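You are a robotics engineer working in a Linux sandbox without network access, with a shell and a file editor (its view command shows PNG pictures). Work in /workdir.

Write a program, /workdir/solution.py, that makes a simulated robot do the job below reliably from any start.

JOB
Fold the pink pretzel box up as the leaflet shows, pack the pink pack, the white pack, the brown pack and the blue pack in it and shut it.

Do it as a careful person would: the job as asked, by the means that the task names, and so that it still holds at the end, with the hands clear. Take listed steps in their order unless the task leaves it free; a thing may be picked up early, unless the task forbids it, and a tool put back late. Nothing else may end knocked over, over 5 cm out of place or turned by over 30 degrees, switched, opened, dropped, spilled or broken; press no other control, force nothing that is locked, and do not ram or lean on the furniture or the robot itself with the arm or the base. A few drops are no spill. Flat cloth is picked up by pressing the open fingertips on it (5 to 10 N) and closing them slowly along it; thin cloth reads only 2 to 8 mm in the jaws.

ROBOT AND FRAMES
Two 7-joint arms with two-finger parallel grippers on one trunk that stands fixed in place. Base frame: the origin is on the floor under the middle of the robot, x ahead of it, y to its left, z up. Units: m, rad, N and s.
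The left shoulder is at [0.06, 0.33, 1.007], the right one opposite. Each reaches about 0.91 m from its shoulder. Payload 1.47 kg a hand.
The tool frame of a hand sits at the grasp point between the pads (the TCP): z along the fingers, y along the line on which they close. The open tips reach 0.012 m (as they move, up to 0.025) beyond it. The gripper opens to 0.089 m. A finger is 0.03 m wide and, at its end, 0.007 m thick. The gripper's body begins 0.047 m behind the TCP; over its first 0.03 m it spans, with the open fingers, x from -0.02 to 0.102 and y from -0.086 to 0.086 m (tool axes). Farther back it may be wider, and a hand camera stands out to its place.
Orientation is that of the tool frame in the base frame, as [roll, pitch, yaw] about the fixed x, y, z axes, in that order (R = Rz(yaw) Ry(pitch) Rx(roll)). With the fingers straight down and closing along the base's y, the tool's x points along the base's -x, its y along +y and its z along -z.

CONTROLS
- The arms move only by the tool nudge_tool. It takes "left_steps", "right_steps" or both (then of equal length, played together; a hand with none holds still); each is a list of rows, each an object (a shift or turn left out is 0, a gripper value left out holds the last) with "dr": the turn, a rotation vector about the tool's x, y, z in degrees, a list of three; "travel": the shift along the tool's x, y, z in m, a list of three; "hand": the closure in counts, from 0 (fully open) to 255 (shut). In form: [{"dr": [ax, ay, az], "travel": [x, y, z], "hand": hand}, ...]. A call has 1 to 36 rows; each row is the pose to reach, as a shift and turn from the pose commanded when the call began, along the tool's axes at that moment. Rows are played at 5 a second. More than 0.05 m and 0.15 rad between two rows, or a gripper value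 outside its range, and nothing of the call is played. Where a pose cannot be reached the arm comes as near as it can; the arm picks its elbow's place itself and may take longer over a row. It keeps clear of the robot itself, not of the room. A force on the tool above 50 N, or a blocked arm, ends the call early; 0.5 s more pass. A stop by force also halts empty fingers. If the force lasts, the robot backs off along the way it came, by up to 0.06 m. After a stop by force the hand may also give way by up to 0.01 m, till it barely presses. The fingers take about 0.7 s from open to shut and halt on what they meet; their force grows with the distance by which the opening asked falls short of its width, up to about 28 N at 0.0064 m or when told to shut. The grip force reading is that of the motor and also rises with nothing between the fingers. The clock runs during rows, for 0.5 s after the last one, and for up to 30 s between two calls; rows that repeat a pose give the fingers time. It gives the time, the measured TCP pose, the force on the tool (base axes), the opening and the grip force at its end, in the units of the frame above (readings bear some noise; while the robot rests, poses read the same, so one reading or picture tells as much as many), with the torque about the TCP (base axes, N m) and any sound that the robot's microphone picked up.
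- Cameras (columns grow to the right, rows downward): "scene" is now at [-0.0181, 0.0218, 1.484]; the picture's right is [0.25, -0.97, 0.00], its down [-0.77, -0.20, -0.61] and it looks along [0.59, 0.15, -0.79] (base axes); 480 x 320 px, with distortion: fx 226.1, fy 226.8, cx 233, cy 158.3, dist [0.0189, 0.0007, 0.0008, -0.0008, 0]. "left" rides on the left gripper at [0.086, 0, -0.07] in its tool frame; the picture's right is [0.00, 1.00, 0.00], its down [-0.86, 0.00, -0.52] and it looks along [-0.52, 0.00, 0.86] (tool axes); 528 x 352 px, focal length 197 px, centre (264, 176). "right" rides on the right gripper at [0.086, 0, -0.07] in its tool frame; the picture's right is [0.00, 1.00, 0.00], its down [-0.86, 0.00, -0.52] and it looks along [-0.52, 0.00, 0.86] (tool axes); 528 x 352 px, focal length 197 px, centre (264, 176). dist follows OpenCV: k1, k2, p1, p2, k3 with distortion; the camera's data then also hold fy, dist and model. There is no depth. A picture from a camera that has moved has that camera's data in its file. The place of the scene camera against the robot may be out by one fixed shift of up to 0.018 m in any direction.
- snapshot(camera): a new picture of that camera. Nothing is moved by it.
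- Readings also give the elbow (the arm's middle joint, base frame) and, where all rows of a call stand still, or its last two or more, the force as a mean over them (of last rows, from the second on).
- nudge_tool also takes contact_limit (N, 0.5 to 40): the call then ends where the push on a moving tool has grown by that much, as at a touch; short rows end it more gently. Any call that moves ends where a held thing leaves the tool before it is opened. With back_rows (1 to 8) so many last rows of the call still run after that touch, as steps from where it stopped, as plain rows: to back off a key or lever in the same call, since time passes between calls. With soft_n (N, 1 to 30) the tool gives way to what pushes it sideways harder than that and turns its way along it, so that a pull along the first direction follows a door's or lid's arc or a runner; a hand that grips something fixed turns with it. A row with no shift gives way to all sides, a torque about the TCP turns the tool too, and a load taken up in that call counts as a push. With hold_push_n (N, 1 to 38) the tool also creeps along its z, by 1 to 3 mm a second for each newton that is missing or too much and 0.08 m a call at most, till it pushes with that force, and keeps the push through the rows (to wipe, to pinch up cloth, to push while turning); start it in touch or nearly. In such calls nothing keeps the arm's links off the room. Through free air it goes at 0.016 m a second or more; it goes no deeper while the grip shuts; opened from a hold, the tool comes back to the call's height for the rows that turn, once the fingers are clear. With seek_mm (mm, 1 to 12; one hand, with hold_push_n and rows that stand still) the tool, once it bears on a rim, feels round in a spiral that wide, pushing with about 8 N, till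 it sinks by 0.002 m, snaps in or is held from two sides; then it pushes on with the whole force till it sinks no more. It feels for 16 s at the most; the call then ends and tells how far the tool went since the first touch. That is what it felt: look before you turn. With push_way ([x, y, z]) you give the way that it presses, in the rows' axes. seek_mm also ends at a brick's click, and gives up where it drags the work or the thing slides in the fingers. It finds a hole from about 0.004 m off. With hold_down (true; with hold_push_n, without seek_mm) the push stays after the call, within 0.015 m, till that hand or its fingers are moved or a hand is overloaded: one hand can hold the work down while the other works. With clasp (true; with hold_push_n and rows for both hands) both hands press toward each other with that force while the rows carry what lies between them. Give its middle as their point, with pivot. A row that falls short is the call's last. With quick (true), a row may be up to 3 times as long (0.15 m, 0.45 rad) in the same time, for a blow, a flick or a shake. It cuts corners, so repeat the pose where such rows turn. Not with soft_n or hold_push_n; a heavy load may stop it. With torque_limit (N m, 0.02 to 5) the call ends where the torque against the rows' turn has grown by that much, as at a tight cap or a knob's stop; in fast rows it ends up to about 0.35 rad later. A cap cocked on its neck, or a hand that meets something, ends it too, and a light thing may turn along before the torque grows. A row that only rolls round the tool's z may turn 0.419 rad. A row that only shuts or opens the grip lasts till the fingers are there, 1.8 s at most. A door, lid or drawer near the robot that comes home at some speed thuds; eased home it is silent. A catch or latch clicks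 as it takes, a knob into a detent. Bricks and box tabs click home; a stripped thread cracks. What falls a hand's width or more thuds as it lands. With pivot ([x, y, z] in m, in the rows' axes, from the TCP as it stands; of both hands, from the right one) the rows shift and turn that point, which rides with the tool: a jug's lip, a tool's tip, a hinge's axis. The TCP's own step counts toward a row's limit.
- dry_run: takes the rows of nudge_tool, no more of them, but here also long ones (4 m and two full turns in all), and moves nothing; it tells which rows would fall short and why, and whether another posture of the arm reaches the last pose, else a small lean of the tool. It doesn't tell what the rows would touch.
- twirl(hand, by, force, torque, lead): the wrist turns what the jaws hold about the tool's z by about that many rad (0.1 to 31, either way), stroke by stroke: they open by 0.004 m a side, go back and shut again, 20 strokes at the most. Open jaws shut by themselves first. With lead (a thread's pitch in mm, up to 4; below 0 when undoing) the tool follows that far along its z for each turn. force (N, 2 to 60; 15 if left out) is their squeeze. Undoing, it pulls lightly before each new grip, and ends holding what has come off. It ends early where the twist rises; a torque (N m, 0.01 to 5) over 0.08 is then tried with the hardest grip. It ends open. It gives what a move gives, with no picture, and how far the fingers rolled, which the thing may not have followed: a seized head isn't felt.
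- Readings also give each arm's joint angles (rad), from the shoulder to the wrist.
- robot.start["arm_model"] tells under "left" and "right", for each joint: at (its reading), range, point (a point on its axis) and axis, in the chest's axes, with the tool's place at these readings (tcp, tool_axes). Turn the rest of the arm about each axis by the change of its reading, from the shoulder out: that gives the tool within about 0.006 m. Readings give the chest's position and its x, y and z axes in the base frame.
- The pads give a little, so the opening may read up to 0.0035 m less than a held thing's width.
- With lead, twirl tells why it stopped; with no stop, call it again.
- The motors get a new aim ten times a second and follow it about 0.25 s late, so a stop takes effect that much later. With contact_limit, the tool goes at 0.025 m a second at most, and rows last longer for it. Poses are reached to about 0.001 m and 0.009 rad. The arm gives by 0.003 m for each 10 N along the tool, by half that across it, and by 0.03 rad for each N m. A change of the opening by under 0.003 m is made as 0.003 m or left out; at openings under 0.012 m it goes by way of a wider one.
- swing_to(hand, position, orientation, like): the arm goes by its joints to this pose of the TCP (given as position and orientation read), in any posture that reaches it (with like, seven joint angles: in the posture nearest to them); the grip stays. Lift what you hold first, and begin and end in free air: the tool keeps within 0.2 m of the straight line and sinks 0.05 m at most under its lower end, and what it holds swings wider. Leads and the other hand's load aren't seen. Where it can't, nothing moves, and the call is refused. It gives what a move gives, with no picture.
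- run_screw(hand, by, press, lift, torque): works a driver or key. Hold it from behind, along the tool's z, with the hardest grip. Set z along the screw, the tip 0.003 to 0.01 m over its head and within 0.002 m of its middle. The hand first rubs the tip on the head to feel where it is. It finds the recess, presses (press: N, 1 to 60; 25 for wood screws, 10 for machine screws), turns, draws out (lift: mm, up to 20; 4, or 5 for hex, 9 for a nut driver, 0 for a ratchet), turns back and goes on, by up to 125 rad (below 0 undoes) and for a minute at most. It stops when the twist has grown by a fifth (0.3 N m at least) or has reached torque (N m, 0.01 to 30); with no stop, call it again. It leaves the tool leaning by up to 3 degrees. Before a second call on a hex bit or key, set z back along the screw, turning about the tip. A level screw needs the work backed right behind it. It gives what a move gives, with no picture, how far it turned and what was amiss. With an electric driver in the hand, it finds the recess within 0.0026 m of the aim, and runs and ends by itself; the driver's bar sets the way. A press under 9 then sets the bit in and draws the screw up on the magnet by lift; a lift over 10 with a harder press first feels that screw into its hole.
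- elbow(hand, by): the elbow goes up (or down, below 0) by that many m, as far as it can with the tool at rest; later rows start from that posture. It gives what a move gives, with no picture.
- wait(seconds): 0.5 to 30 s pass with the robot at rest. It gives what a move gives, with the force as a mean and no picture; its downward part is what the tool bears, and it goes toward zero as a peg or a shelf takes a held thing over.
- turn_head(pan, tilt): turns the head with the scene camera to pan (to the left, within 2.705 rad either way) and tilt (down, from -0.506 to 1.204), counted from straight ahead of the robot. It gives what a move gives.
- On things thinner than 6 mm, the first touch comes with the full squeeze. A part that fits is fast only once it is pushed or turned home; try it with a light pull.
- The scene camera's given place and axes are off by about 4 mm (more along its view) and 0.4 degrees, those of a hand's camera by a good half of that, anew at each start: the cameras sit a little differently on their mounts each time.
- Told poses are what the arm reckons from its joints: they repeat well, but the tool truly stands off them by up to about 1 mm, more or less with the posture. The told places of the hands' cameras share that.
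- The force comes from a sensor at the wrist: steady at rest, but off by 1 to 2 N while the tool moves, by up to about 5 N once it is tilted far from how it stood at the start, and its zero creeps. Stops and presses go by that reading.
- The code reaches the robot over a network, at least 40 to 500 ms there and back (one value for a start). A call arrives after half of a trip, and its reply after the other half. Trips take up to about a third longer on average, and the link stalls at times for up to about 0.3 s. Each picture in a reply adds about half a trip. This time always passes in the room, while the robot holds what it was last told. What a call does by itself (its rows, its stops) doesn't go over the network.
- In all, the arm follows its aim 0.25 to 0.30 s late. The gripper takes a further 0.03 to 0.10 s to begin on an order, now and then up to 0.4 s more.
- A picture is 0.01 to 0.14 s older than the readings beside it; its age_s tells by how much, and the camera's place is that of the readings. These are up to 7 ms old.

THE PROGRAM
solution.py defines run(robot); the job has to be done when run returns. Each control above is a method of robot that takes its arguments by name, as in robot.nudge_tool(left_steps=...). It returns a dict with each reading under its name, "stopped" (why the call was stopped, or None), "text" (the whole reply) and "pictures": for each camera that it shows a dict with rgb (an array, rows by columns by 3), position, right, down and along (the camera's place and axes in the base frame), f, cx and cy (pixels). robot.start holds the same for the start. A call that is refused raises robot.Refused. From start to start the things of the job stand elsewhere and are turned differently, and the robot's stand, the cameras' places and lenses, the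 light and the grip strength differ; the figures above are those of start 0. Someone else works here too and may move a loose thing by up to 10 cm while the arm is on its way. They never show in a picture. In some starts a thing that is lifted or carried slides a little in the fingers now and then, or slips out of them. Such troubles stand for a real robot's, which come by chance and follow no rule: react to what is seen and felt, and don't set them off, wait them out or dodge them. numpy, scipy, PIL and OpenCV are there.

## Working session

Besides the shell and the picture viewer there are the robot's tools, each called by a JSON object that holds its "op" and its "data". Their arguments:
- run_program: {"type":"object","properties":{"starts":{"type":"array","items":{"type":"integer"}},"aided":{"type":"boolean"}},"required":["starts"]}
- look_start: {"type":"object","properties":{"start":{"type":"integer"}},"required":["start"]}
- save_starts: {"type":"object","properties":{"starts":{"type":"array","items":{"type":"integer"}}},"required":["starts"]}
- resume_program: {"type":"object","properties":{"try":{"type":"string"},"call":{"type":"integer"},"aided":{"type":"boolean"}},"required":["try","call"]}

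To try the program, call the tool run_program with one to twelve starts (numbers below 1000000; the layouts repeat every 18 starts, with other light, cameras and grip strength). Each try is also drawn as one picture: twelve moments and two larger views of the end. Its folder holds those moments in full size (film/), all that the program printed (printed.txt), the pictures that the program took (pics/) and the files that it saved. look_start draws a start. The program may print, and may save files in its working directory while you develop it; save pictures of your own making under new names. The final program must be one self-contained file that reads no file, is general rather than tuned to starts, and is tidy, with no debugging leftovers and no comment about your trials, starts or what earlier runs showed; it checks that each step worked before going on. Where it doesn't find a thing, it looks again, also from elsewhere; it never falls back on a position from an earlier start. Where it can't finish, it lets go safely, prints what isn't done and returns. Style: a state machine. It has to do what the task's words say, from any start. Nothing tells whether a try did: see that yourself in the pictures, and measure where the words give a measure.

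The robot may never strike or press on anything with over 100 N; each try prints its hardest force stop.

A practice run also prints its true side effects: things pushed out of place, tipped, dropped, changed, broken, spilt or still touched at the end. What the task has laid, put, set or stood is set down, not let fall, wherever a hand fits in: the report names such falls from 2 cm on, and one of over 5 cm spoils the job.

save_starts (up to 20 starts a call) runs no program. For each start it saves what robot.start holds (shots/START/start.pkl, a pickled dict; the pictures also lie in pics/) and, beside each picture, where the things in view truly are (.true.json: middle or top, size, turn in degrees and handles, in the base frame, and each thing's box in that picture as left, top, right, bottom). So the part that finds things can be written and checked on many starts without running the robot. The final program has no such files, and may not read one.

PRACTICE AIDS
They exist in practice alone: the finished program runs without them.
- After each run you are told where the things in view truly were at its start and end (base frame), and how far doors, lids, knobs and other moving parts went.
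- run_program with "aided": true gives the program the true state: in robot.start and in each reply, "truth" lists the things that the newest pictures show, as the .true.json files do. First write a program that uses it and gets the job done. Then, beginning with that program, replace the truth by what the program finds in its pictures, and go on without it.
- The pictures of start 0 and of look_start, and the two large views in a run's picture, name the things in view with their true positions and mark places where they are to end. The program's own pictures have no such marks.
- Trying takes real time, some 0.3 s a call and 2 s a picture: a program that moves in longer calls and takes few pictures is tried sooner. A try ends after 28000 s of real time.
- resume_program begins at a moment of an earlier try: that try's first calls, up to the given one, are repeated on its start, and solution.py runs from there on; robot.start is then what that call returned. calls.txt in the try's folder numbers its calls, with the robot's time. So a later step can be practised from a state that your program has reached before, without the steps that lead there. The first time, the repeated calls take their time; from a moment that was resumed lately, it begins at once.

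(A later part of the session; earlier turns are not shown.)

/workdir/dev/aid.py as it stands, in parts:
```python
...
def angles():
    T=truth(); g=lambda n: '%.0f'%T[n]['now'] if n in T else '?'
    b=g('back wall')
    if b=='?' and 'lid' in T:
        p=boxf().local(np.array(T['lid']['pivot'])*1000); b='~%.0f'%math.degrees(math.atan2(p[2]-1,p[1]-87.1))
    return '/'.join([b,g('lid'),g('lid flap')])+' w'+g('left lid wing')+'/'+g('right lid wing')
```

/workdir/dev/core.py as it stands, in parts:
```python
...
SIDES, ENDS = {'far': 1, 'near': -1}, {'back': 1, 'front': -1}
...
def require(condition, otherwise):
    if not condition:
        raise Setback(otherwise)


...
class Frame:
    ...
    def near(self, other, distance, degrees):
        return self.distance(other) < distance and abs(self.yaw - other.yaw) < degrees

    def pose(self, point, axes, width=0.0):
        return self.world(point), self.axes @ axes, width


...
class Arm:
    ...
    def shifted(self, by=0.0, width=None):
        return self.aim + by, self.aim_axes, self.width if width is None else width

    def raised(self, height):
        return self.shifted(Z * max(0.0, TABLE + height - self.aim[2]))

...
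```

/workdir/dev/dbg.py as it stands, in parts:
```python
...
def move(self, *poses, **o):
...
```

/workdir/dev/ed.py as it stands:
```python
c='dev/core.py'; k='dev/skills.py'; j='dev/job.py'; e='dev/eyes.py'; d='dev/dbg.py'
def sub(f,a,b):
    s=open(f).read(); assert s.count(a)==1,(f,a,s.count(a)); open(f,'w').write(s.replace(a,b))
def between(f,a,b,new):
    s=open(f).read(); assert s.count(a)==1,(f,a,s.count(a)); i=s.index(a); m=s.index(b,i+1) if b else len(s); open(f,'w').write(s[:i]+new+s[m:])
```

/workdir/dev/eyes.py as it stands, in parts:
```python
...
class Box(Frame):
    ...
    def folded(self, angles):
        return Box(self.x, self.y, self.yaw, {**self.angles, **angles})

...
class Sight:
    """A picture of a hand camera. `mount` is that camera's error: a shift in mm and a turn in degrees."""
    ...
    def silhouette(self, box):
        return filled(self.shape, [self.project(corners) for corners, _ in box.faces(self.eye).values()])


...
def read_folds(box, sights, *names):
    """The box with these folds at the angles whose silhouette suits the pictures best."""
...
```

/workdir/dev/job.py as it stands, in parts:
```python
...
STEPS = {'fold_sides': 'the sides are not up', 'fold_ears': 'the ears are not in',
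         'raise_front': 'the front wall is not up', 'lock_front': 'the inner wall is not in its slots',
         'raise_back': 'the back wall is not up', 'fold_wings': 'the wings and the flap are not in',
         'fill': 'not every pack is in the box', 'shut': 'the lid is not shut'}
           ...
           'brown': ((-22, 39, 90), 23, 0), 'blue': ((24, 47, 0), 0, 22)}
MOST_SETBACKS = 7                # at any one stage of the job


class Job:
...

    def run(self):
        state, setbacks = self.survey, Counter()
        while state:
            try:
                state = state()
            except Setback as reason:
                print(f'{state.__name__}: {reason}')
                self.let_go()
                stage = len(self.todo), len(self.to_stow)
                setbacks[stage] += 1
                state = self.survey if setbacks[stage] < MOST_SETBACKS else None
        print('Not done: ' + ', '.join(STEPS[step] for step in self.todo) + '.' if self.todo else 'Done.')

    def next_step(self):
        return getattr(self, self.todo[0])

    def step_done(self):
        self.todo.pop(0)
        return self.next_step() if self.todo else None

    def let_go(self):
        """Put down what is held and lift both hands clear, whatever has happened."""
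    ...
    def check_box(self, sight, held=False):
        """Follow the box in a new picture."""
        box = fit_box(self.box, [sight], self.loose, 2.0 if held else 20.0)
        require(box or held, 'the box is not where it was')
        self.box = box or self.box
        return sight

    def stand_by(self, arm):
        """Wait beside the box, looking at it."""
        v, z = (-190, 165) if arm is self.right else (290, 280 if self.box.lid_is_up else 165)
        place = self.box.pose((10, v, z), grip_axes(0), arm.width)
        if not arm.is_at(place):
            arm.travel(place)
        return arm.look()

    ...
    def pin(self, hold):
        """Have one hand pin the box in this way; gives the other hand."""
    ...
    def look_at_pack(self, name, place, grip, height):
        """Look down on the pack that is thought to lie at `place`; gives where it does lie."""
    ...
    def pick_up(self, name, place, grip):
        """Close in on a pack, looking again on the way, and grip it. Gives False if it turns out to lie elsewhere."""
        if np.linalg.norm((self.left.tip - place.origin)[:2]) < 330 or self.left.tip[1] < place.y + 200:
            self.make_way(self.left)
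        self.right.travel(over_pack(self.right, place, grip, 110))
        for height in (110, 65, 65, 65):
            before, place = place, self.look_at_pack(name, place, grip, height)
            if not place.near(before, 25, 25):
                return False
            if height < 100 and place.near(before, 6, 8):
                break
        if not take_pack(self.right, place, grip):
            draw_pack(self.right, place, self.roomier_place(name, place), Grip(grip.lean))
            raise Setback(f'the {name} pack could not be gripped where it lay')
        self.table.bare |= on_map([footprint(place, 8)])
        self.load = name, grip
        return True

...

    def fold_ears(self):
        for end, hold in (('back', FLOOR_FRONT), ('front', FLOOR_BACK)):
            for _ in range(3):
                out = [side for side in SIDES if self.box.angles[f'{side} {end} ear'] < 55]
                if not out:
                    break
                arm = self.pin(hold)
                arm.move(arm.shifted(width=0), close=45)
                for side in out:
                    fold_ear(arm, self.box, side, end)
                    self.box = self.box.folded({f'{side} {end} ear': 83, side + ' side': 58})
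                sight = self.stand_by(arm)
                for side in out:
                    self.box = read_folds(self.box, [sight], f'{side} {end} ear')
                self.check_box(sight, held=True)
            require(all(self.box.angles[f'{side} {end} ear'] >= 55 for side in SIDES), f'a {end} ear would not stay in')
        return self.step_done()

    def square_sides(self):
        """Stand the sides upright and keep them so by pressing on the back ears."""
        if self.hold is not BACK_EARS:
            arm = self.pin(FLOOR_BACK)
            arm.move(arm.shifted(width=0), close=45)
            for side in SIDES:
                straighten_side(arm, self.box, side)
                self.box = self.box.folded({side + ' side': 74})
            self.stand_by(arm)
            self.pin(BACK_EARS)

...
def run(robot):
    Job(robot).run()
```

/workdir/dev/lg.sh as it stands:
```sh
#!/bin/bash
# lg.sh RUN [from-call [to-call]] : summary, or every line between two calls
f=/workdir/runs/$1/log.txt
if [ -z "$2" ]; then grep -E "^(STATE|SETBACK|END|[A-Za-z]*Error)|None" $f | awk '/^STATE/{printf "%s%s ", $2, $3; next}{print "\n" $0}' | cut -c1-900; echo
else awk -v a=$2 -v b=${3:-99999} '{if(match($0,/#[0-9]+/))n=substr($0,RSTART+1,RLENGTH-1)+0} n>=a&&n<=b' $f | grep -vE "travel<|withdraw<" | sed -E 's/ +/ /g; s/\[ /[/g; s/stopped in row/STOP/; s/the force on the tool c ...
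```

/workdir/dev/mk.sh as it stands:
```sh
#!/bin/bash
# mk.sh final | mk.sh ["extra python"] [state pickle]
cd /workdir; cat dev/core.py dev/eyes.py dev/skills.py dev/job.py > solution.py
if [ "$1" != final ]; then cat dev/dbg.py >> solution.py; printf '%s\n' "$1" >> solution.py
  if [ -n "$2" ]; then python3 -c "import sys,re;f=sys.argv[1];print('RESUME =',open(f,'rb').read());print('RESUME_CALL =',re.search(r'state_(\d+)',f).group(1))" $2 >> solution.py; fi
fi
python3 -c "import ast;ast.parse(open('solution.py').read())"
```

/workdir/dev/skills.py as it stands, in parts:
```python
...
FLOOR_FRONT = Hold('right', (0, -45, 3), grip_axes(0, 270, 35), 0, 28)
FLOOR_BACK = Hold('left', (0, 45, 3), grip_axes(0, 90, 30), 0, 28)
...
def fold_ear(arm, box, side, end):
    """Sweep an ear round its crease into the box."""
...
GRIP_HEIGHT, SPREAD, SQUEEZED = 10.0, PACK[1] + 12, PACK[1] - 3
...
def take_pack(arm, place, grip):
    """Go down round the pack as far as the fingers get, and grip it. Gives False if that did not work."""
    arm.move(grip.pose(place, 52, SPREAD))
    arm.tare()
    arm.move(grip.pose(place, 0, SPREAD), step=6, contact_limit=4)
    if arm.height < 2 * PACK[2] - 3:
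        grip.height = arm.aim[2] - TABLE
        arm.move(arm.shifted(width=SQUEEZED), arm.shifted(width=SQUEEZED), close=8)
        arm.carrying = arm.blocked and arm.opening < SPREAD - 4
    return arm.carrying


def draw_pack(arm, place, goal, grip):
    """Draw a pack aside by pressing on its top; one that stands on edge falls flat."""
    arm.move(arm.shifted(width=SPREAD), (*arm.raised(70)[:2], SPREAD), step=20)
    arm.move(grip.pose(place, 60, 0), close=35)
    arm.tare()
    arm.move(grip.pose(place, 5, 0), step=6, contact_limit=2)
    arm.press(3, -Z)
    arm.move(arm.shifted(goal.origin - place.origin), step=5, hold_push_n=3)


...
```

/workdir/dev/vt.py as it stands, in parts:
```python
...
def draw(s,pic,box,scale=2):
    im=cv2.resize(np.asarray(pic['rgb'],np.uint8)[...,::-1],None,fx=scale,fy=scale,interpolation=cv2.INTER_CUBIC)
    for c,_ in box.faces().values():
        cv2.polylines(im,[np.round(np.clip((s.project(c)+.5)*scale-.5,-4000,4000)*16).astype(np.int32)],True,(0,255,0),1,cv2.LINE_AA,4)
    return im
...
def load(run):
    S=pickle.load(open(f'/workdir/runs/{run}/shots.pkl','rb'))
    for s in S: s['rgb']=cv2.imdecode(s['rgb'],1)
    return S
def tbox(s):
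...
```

```bash
cd /workdir && cat dev/dbg.py; dev/lg.sh 088_start13 345 390; ls runs/088_start12/pics | head -40
```

```text
# ================================================================ debugging wrapper (not in the final program)
import pickle, traceback, sys, time
np.set_printoptions(suppress=True, precision=1, linewidth=200)
TEXTS = open('texts.txt', 'w'); LOG = open('log.txt', 'w'); SEEN = {}; SHOTS = []; J = [None]; CALLS = [0]
NAMES = {'left side': 'near side', 'right side': 'far side', 'lid flap': 'flap', 'left lid wing': 'near wing', 'right lid wing': 'far wing',
         **{f'{a} {e} ear': f'{b} {e} ear' for a, b in (('left', 'near'), ('right', 'far')) for e in ENDS}}
def log(*a): print(*a, file=LOG, flush=True)
def short(n): return ''.join(w[0] for w in n.split()) if ' ' in n else n[:2]
def truth():
    return {NAMES.get(n, n): t for t in J[0].rig.reply.get('truth', []) for n in [t['name'].replace('pink pretzel box ', '')]}
def true_pose():
    T = truth()
    if 'pink pretzel box' not in T: return None
    t = T['pink pretzel box']; A = [(0, 0)]; B = [t['centre'][:2]]
    for n, uv in (('back wall', (0, WALL)), ('front wall', (0, -WALL)), ('far side', (SIDE, 0)), ('near side', (-SIDE, 0))):
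        if n in T: A.append(uv); B.append(T[n]['pivot'][:2])
    A = np.array(A, float) @ (1, 1j); B = np.array(B) * 1000 @ (1, 1j)
    r = np.vdot(A - A.mean(), B - B.mean()); r = r / abs(r) if len(A) > 2 else np.exp(1j * math.radians(t['yaw'])); c = B.mean() - r * A.mean()
    return Frame(c.real, c.imag, math.degrees(np.angle(r)))
def changes():
    out = []
    for n, t in truth().items():
        if 'now' in t and n in PANELS and abs(t['now'] - SEEN.get(n, 0)) > 2.5: SEEN[n] = t['now']; out.append(f"{short(n)}={t['now']:.0f}")
    return ' '.join(out)
def fr(f): return 'None' if f is None else f'[{f.x:.0f} {f.y:.0f} {f.yaw:.1f}]'
_call = Rig.call
def call(self, control, **a):
    CALLS[0] += 1
    if control in ('nudge_tool', 'swing_to'): who = sys._getframe(2).f_code.co_name + '<' + sys._getframe(3).f_code.co_name
    try: r = _call(self, control, **a)
    except Setback as e: CALLS[0] -= 1; log('   REFUSED', str(e)[:150]); raise
    print(f'#{CALLS[0]}', control, ' | '.join(l for l in r.get('text', '').splitlines() if not re.match(r'(left|right)_|chest|head|time_s|\w+ joints allow', l))[:700], file=TEXTS, flush=True)
    if control in ('nudge_tool', 'swing_to'):
        arm = self.left if 'left_steps' in a or a.get('hand') == 'left' else self.right; b = J[0].box
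        log(f"   #{CALLS[0]} t{r['time_s']:.0f} {arm.hand[0]} {who} {b.local(arm.tip)} F{arm.force @ b.axes} w{arm.opening:.1f}", changes(), (r['stopped'] or '')[:90], r.get('heard') or '')
        r.pop('heard', None)
    return r
Rig.call = call
_look = Arm.look
def look(self):
    s = _look(self); p = self.rig.reply['pictures'][self.hand]; s.index = len(SHOTS)
    SHOTS.append(dict({k: v for k, v in p.items() if k != 'rgb'}, rgb=cv2.imencode('.png', np.asarray(p['rgb'], np.uint8))[1], hand=self.hand, mount=self.mount.copy(),
                      truth=self.rig.reply.get('truth'), box=(J[0].box.x, J[0].box.y, J[0].box.yaw, dict(J[0].box.angles)), call=CALLS[0]))
    return s
Arm.look = look
_fit = fit_box
def fit_box(box, sights, loose=(), *a, **k):
    b = _fit(box, sights, loose, *a, **k); t = true_pose(); T = truth()
    log('  FIT', [s.index for s in sights], fr(b), '%.2f' % getattr(b, 'agreement', 0), 'err', '' if not (b and t) else f'{t.local(b.origin)[:2]} {b.yaw - t.yaw:.1f}',
        ' '.join(f"{short(n)}={b.angles[n]:.0f}" + (f"({T[n]['now']:.0f})" if n in T else '') for n in loose) if b else fr(t), changes())
    return b
_read = read_folds
def read_folds(box, sights, *names):
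    b = _read(box, sights, *names); T = truth(); log('  READ', [s.index for s in sights], *[f"{n} {b.angles[n]} {T[n]['now'] if n in T else ''}" for n in names]); return b
_refine = refine_pack
def refine_pack(sight, name, place):
    p = _refine(sight, name, place); t = truth().get(name + ' pack'); f = t and Frame(t['centre'][0] * 1000, t['centre'][1] * 1000, t['yaw'] + 90)
    log('  PACK', name, sight.index, 'guess', fr(place), 'seen', fr(p), 'err', p.local(f.origin)[:2] if p and f else fr(f), *([] if not t else ['z', round(t['centre'][2] * 1000 - 750), 'tilt', t.get('tilt')])); return p
INJECT = None
_move = Arm.move
def move(self, *poses, **o):
    if INJECT and self.carrying and self.blocked and 'contact_limit' not in o and sys._getframe(3).f_code.co_name != 'put_down':
        ps = self.subdivide(poses, o.get('step', 35.0), o.get('spin', 7.0), 25.0)
        hit = [i for i, p in enumerate(ps) if INJECT[0].random() < INJECT[1](J[0].box.local(p[0]))]
        if hit:
            i = hit[0]; self.carrying = False; log('INJECT', J[0].load[0], J[0].box.local(ps[i][0]))
            nxt = ps[min(i + 1, len(ps) - 1)]
            _move(self, *ps[:i], (*ps[i][:2], 56), (*nxt[:2], 62), step=60, spin=8.5); _move(self, self.shifted(Z * 45, 62)); _move(self, self.shifted(width=49)); self.carrying = True
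            raise Setback('injected slip')
    return _move(self, *poses, **o)
Arm.move = move
def staged(name):
    f = getattr(Job, name)
    def g(self):
        j = self; log(f"STATE {name} #{CALLS[0]} t{self.rig.reply['time_s']:.0f}")
        pickle.dump(dict(todo=j.todo, to_stow=j.to_stow, box=(j.box.x, j.box.y, j.box.yaw, j.box.angles), table=j.table and vars(j.table), packs={n: (p.x, p.y, p.yaw) for n, p in j.packs.items()},
                         hold=[k for k, v in globals().items() if isinstance(v, Hold) and v is j.hold], calibrated=j.calibrated, state=name, model={k: j.rig.robot.start[k] for k in ('arm_model', 'chest position')},
                         arms=[(a.aim, a.aim_axes, a.width, a.zero, a.mount, a.strained) for a in (j.left, j.right)]), open(f'state_{CALLS[0]}_{name}.pkl', 'wb'))
        if name in STOP_AT: return None
        try: out = f(self)
        except Setback as e: 
            log('SETBACK', name, e); FAILS.append(1)
            if len(FAILS) > MAX_FAILS: print('ABORT', name, e); return None
            raise
        if name == 'survey': log('  table', j.table.edge, j.table.left_end, {n: fr(p) for n, p in j.packs.items()}, j.left.mount, j.right.mount)
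        return out
    g.__name__ = name; setattr(Job, name, g)
FAILS = []; STOP_AT = (); MAX_FAILS = 2; RESUME = None
for n in ('survey', 'clear', 'align', *STEPS): staged(n)
def run(robot):
    s = RESUME and pickle.loads(RESUME)
    if s: robot.start.update(s['model']); CALLS[0] = RESUME_CALL
    j = J[0] = Job(robot)
    if s:
        j.todo, j.to_stow, j.box, j.calibrated = s['todo'], s['to_stow'], Box(*s['box']), s['calibrated']
        if s['table']: j.table = Table.__new__(Table); vars(j.table).update(s['table'])
        j.packs = {n: Frame(*p) for n, p in s['packs'].items()}; j.hold = globals()[s['hold'][0]] if s['hold'] else None
        for a, v in zip((j.left, j.right), s['arms']): a.aim, a.aim_axes, a.width, a.zero, a.mount, a.strained = v
        first = [getattr(j, s['state'])]; survey = j.survey
        def entry():
            if first: return first.pop()()
            return survey()
        entry.__name__ = 'survey'; j.survey = entry
    try: j.run()
    except Exception: log(traceback.format_exc()); print(traceback.format_exc()[-400:])
    pickle.dump(SHOTS, open('shots.pkl', 'wb')); log('END', j.rig.reply['time_s'], j.todo)
 #345 t629 l move<travel [15.8 315.5 21.4] F[-0.2 -0. 0.2] w88.4 
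 #346 t631 l move<fold_panel [15.5 312.2 5.1] F[-0.1 0.3 -0.1] w88.4 
 #347 t633 l move<press [15.1 312.5 2.8] F[-0.5 0.1 2.8] w89.3 
 #348 t636 l move<press [15.1 306.1 3. ] F[0.1 2.6 4.1] w88.7 
 #349 t638 l move<press [15.4 307.5 1.5] F[-2.3 5.4 13.6] w89.6 
 #350 t644 l move<fold_panel [15. 261. 31.2] F[0.7 1.4 0.7] w40.9 fl=148 
 #351 t646 l move<fold_panel [15. 279.6 65.4] F[-0.2 0.2 -0.3] w88.4 fl=76 
 #352 t647 l move<fold [15.5 316. 149.8] F[-0.1 0.1 -0.3] w88.4 
 READ [50] flap 76.0 76.3
 FIT [50] [432 -19 18.1] 0.88 err [-0.1 0.3] 0.1 fl=76(76) fbe=90(91) fw=90(90) nbe=95(91) nw=90(90) 
 #354 t648 l stand_by<fold_wings [10.1 289.7 165.6] F[-0.4 0. -0.5] w88.4 
 #356 t651 r move<withdraw [0.4 185.4 22.4] F[-0.1 -0.3 -0.4] w0.0 
 #357 t652 r move<withdraw [0.2 184.9 110.3] F[-0.1 -0.3 -0.3] w0.0 
 #358 t655 r stand_by<unpin [9.9 -189.2 165.5] F[0.1 -0.3 -0.2] w0.0 
STATE fill #359 t655
 #360 t657 r pick_up<fill [-221.3 -428.2 110.1] F[-0. -0.4 -0.3] w0.0 
 #361 t660 r move<travel [-219. -429.5 106.1] F[0.1 -0.4 -0.2] w64.1 
 PACK pink 53 guess [375 -495 0.0] seen [375 -495 0.0] err [1. 1.] z 0 tilt 0
 #363 t661 r move<look_at_pack [-220.7 -429.1 65.6] F[0.2 -0.3 0. ] w64.1 
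 PACK pink 54 guess [375 -495 0.0] seen [376 -495 0.0] err [0. 1.] z 0 tilt 0
 #365 t663 r move<take_pack [-201.3 -436. 62. ] F[-0. 0.3 -0.4] w64.1 
 #366 t666 r move<take_pack [-200.7 -435.5 20.9] F[-0.4 -0.7 2.6] w64.1 STOP 9 (right hand): 
 #367 t667 r move<take_pack [-200.5 -435.2 23.8] F[0.5 -0.2 0.7] w48.7 
 #368 t669 r move<draw_pack [-200.4 -435.3 67.4] F[0.3 -0.4 0.3] w64.1 
 #369 t670 r move<draw_pack [-200.2 -435.3 73.7] F[0.2 -0.5 0.3] w0.0 
 #370 t673 r move<draw_pack [-201. -435.2 15. ] F[0.2 -0.2 0.3] w0.0 
 #371 t675 r move<press [-200.9 -435.2 4.3] F[0.1 -0. -0.1] w0.0 
 #372 t677 r move<draw_pack [-211.9 -468.5 0.3] F[1.2 1.2 2.9] w0.0 
SETBACK fill the pink pack could not be gripped where it lay
 #373 t679 r move<withdraw [-212.3 -468.2 20. ] F[0.4 -0.1 -0.3] w0.0 
 #374 t680 r move<withdraw [-212. -467.8 149.7] F[0.1 -0. -0.2] w0.0 
 #375 t681 l move<open_up [10.4 289.7 165.3] F[0. 0. -0.2] w88.4 
 #376 t683 l move<withdraw [10.8 289.7 190.7] F[-0. -0.1 -0.3] w88.4 
 #377 t684 l move<withdraw [10.8 289.6 190.5] F[0. 0.1 -0.2] w88.4 
STATE survey #377 t684
 #378 t685 l move<travel [10.6 289.9 240.3] F[0.1 -0. -0.1] w88.4 
 #379 t687 l survey<g [161.2 271.8 285.3] F[0.7 -0. -0.1] w88.4 
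 #380 t688 l move<travel [157. 273.5 296.1] F[0.8 -0.2 0. ] w0.0 
 #381 t690 r move<travel [-211.3 -467.7 240.7] F[0.2 -0.3 -0.2] w0.0 
 #382 t692 r survey<g [-0.3 -221.8 285. ] F[-0.1 -0.2 0.1] w0.0 
 FIT [55, 56] [432 -19 18.2] 0.95 err [-0.5 -0. ] 0.2 fl=67(76) fbe=90(91) fw=91(90) nbe=97 nw=91 
 FIT [55, 56] [432 -19 18.2] 0.95 err [-0.5 -0. ] 0.2 fl=67(76) fbe=90(91) fw=91(90) nbe=97 nw=91 
 FIT [55, 56] [432 -19 18.2] 0.95 err [-0.5 -0. ] 0.2 fl=67(76) fbe=90(91) fw=91(90) nbe=97 nw=91 
 table 299.0 607.0 {'white': '[519 -480 90.0]', 'brown': '[366 -608 90.0]', 'blue': '[349 -362 0.0]', 'pink': '[402 -450 0.0]'} [-0.3 0.6 1.6 -0.1 0.1 0.1] [-0.7 -0.5 0.1 0.1 -0.1 0.2]
STATE clear #384 t692
STATE align #384 t692
 #385 t695 l stand_by<align [10.6 289.7 164.2] F[-0.2 -0.3 -0.3] w0.0 
 FIT [57] [431 -19 18.1] 0.93 err [-0.9 0.1] -0.1 fl=76(76) fbe=90(91) fw=91(90) nbe=98(91) nw=89(90) 
STATE fill #386 t695
 #387 t697 r pick_up<fill [-181.5 -395. 109.5] F[0. -0.2 -0.3] w0.0 
 #388 t699 r move<travel [-178.9 -395.2 106.5] F[-0.1 -0.4 -0.1] w64.1 
 PACK pink 58 guess [402 -450 0.0] seen [400 -452 -2.0] err [-0.5 1. ] z 0 tilt 0
 #390 t701 r move<look_at_pack [-181.8 -395.2 65.2] F[0.5 -0.2 -0.5] w64.1 
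 PACK pink 59 guess [400 -452 -2.0] seen [400 -452 0.0] err [-0.5 1. ] z 0 tilt 0
000_left.json
000_left.png
000_right.json
000_right.png
000_scene.json
000_scene.png
007_left.json
007_left.png
008_right.json
008_right.png
010_left.json
010_left.png
013_left.json
013_left.png
017_right.json
017_right.png
020_right.json
020_right.png
023_right.json
023_right.png
037_right.json
037_right.png
039_right.json
039_right.png
051_left.json
051_left.png
072_left.json
072_left.png
091_left.json
091_left.png
109_left.json
109_left.png
127_left.json
127_left.png
128_left.json
128_left.png
130_left.json
130_left.png
139_left.json
139_left.png
```

```bash
cd /workdir && cat > /tmp/t1.py <<'EOF'
exec(open('/workdir/dev/vt.py').read())
A=load('088_start12'); B=load('088_start13')
ims=[]
s=A[25]; S=Sight(s,s['mount']); b=tbox(s)
im=draw(S,s,b,2); im2=cv2.resize((np.clip((S.card_odds+1)/2,0,1)*255).astype(np.uint8),None,fx=2,fy=2)
im2=cv2.cvtColor(im2,cv2.COLOR_GRAY2BGR)
top=np.hstack([im[:500,200:950],im2[:500,200:950]])
bot=np.hstack([cv2.resize(B[i]['rgb'][...,::-1],(750,500)) for i in (54,58)])
cv2.imwrite('/tmp/a.png',np.vstack([top,bot]))
for a in range(0,101,8):
    o=b.folded({'far front ear':a}); print(a, round(float(np.vdot(S.silhouette(o),S.card_odds))))
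EOF
python3 /tmp/t1.py
```

```text
0 35663
8 36065
16 36470
24 36764
32 36988
40 37118
48 37145
56 37149
64 37149
72 37149
80 37149
88 37162
96 37162
```

View /tmp/a.png

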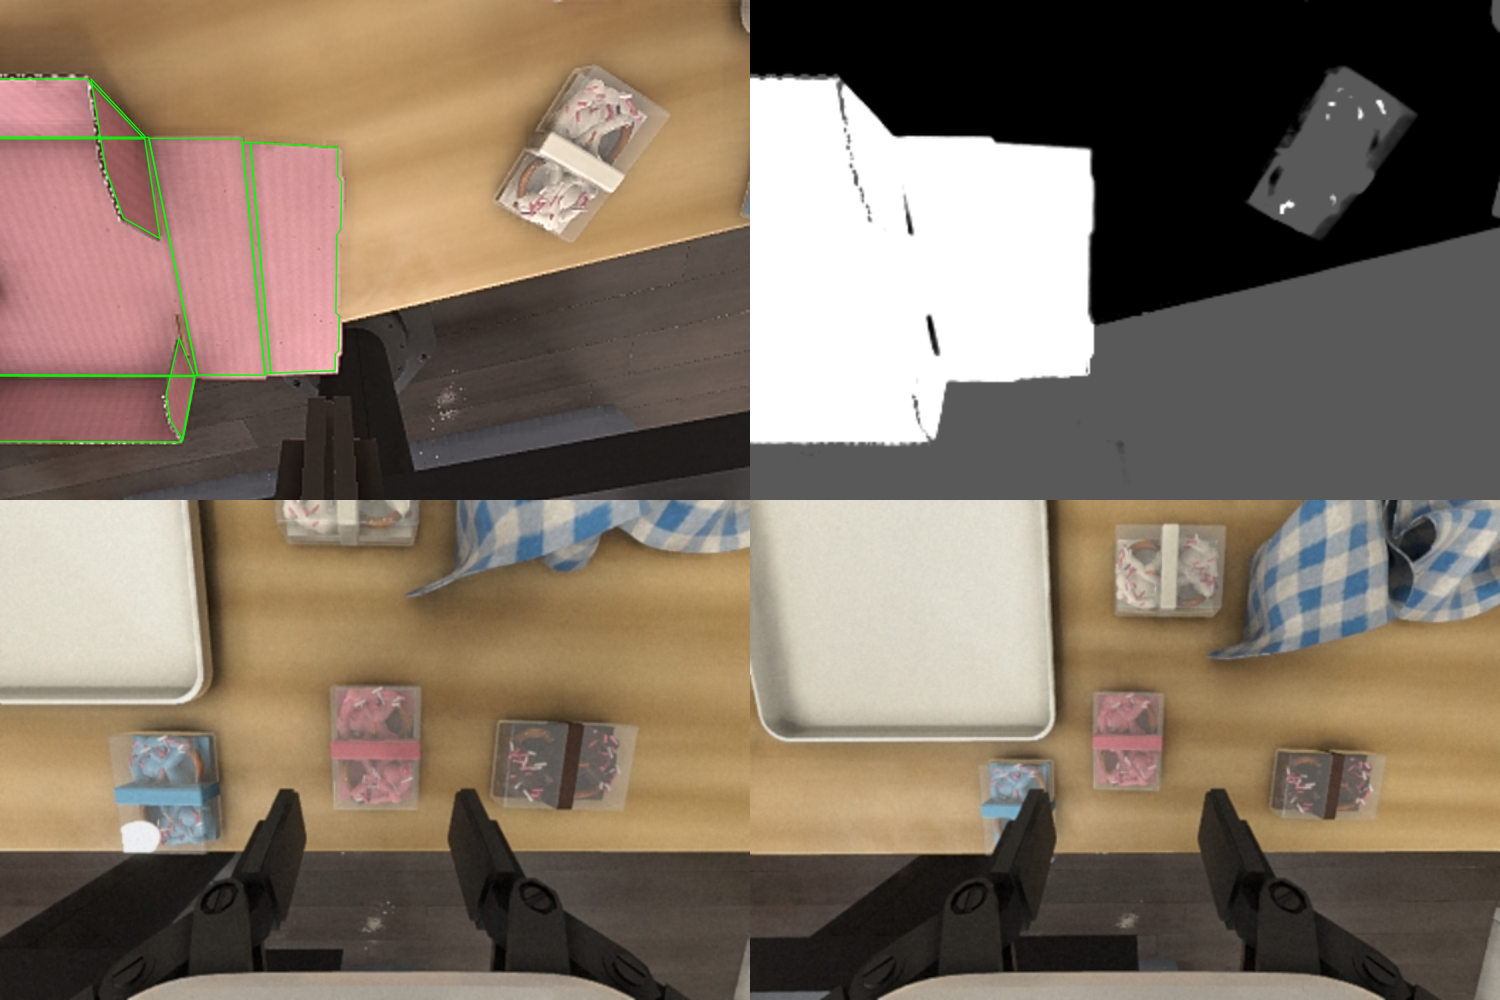

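```bash
cd /workdir && cat > /tmp/e1.py <<'EOF'
exec(open('dev/ed.py').read())
sub(j,"MOST_SETBACKS = 7                # at any one stage of the job\n",
      "EAR_IN = 36                      # further in than this, an ear hides behind the rest of the box\n"
      "MOST_SURVEYS, MOST_VISITS = 8, 30                                # of one state, at any one stage of the job\n")
between(j,"    def run(self):","    def next_step",'''    def run(self):
        state, visits = self.survey, Counter()
        while state:
            visit = state, len(self.todo), len(self.to_stow)
            visits[visit] += 1
            if visits[visit] > (MOST_SURVEYS if state == self.survey else MOST_VISITS):
                self.let_go()
                break
            try:
                state = state()
            except (Setback, ValueError, cv2.error) as reason:
                print(f'{state.__name__}: {reason}')
                self.let_go()
                state = self.survey
        print('Not done: ' + ', '.join(STEPS[step] for step in self.todo) + '.' if self.todo else 'Done.')

''')
between(j,"    def fold_ears(self):","    def square_sides",'''    def ears_out(self, end):
        return [side for side in SIDES if self.box.angles[f'{side} {end} ear'] < EAR_IN]

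    def fold_ears(self):
        for end, hold in (('back', FLOOR_FRONT), ('front', FLOOR_BACK)):
            for _ in range(3):
                ears = {side: f'{side} {end} ear' for side in self.ears_out(end)}
                if not ears:
                    break
                arm = self.pin(hold)
                arm.move(arm.shifted(width=0), close=45)
                for side, ear in ears.items():
                    fold_ear(arm, self.box, side, end)
                    self.box = self.box.folded({ear: 83, side + ' side': 58})
                sight = self.stand_by(arm)
                for ear in ears.values():
                    seen = read_folds(self.box, [sight], ear)
                    if seen.angles[ear] < EAR_IN:
                        self.box = seen
                self.check_box(sight, held=True)
            require(not self.ears_out(end), f'a {end} ear would not stay in')
        return self.step_done()

''')
sub(j,'''        if not take_pack(self.right, place, grip):
            draw_pack''','''        if not take_pack(self.right, place, grip):
            if not self.look_at_pack(name, place, grip, 65).near(place, 6, 8):
                return False
            draw_pack''')
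sub(k,'''        arm.carrying = arm.blocked and arm.opening < SPREAD - 4
    return arm.carrying
''','''        arm.carrying = arm.blocked and arm.opening < SPREAD - 4
    if not arm.carrying:
        arm.move(arm.shifted(width=SPREAD), (*arm.raised(70)[:2], SPREAD), step=20)
    return arm.carrying
''')
sub(k,'''    arm.move(arm.shifted(width=SPREAD), (*arm.raised(70)[:2], SPREAD), step=20)
    arm.move(grip.pose(place, 60, 0), close=35)
''','''    arm.move(grip.pose(place, 60, 0), close=35)
''')
EOF
python3 /tmp/e1.py && dev/mk.sh "MAX_FAILS=6" && echo ok
```

```text
ok
```

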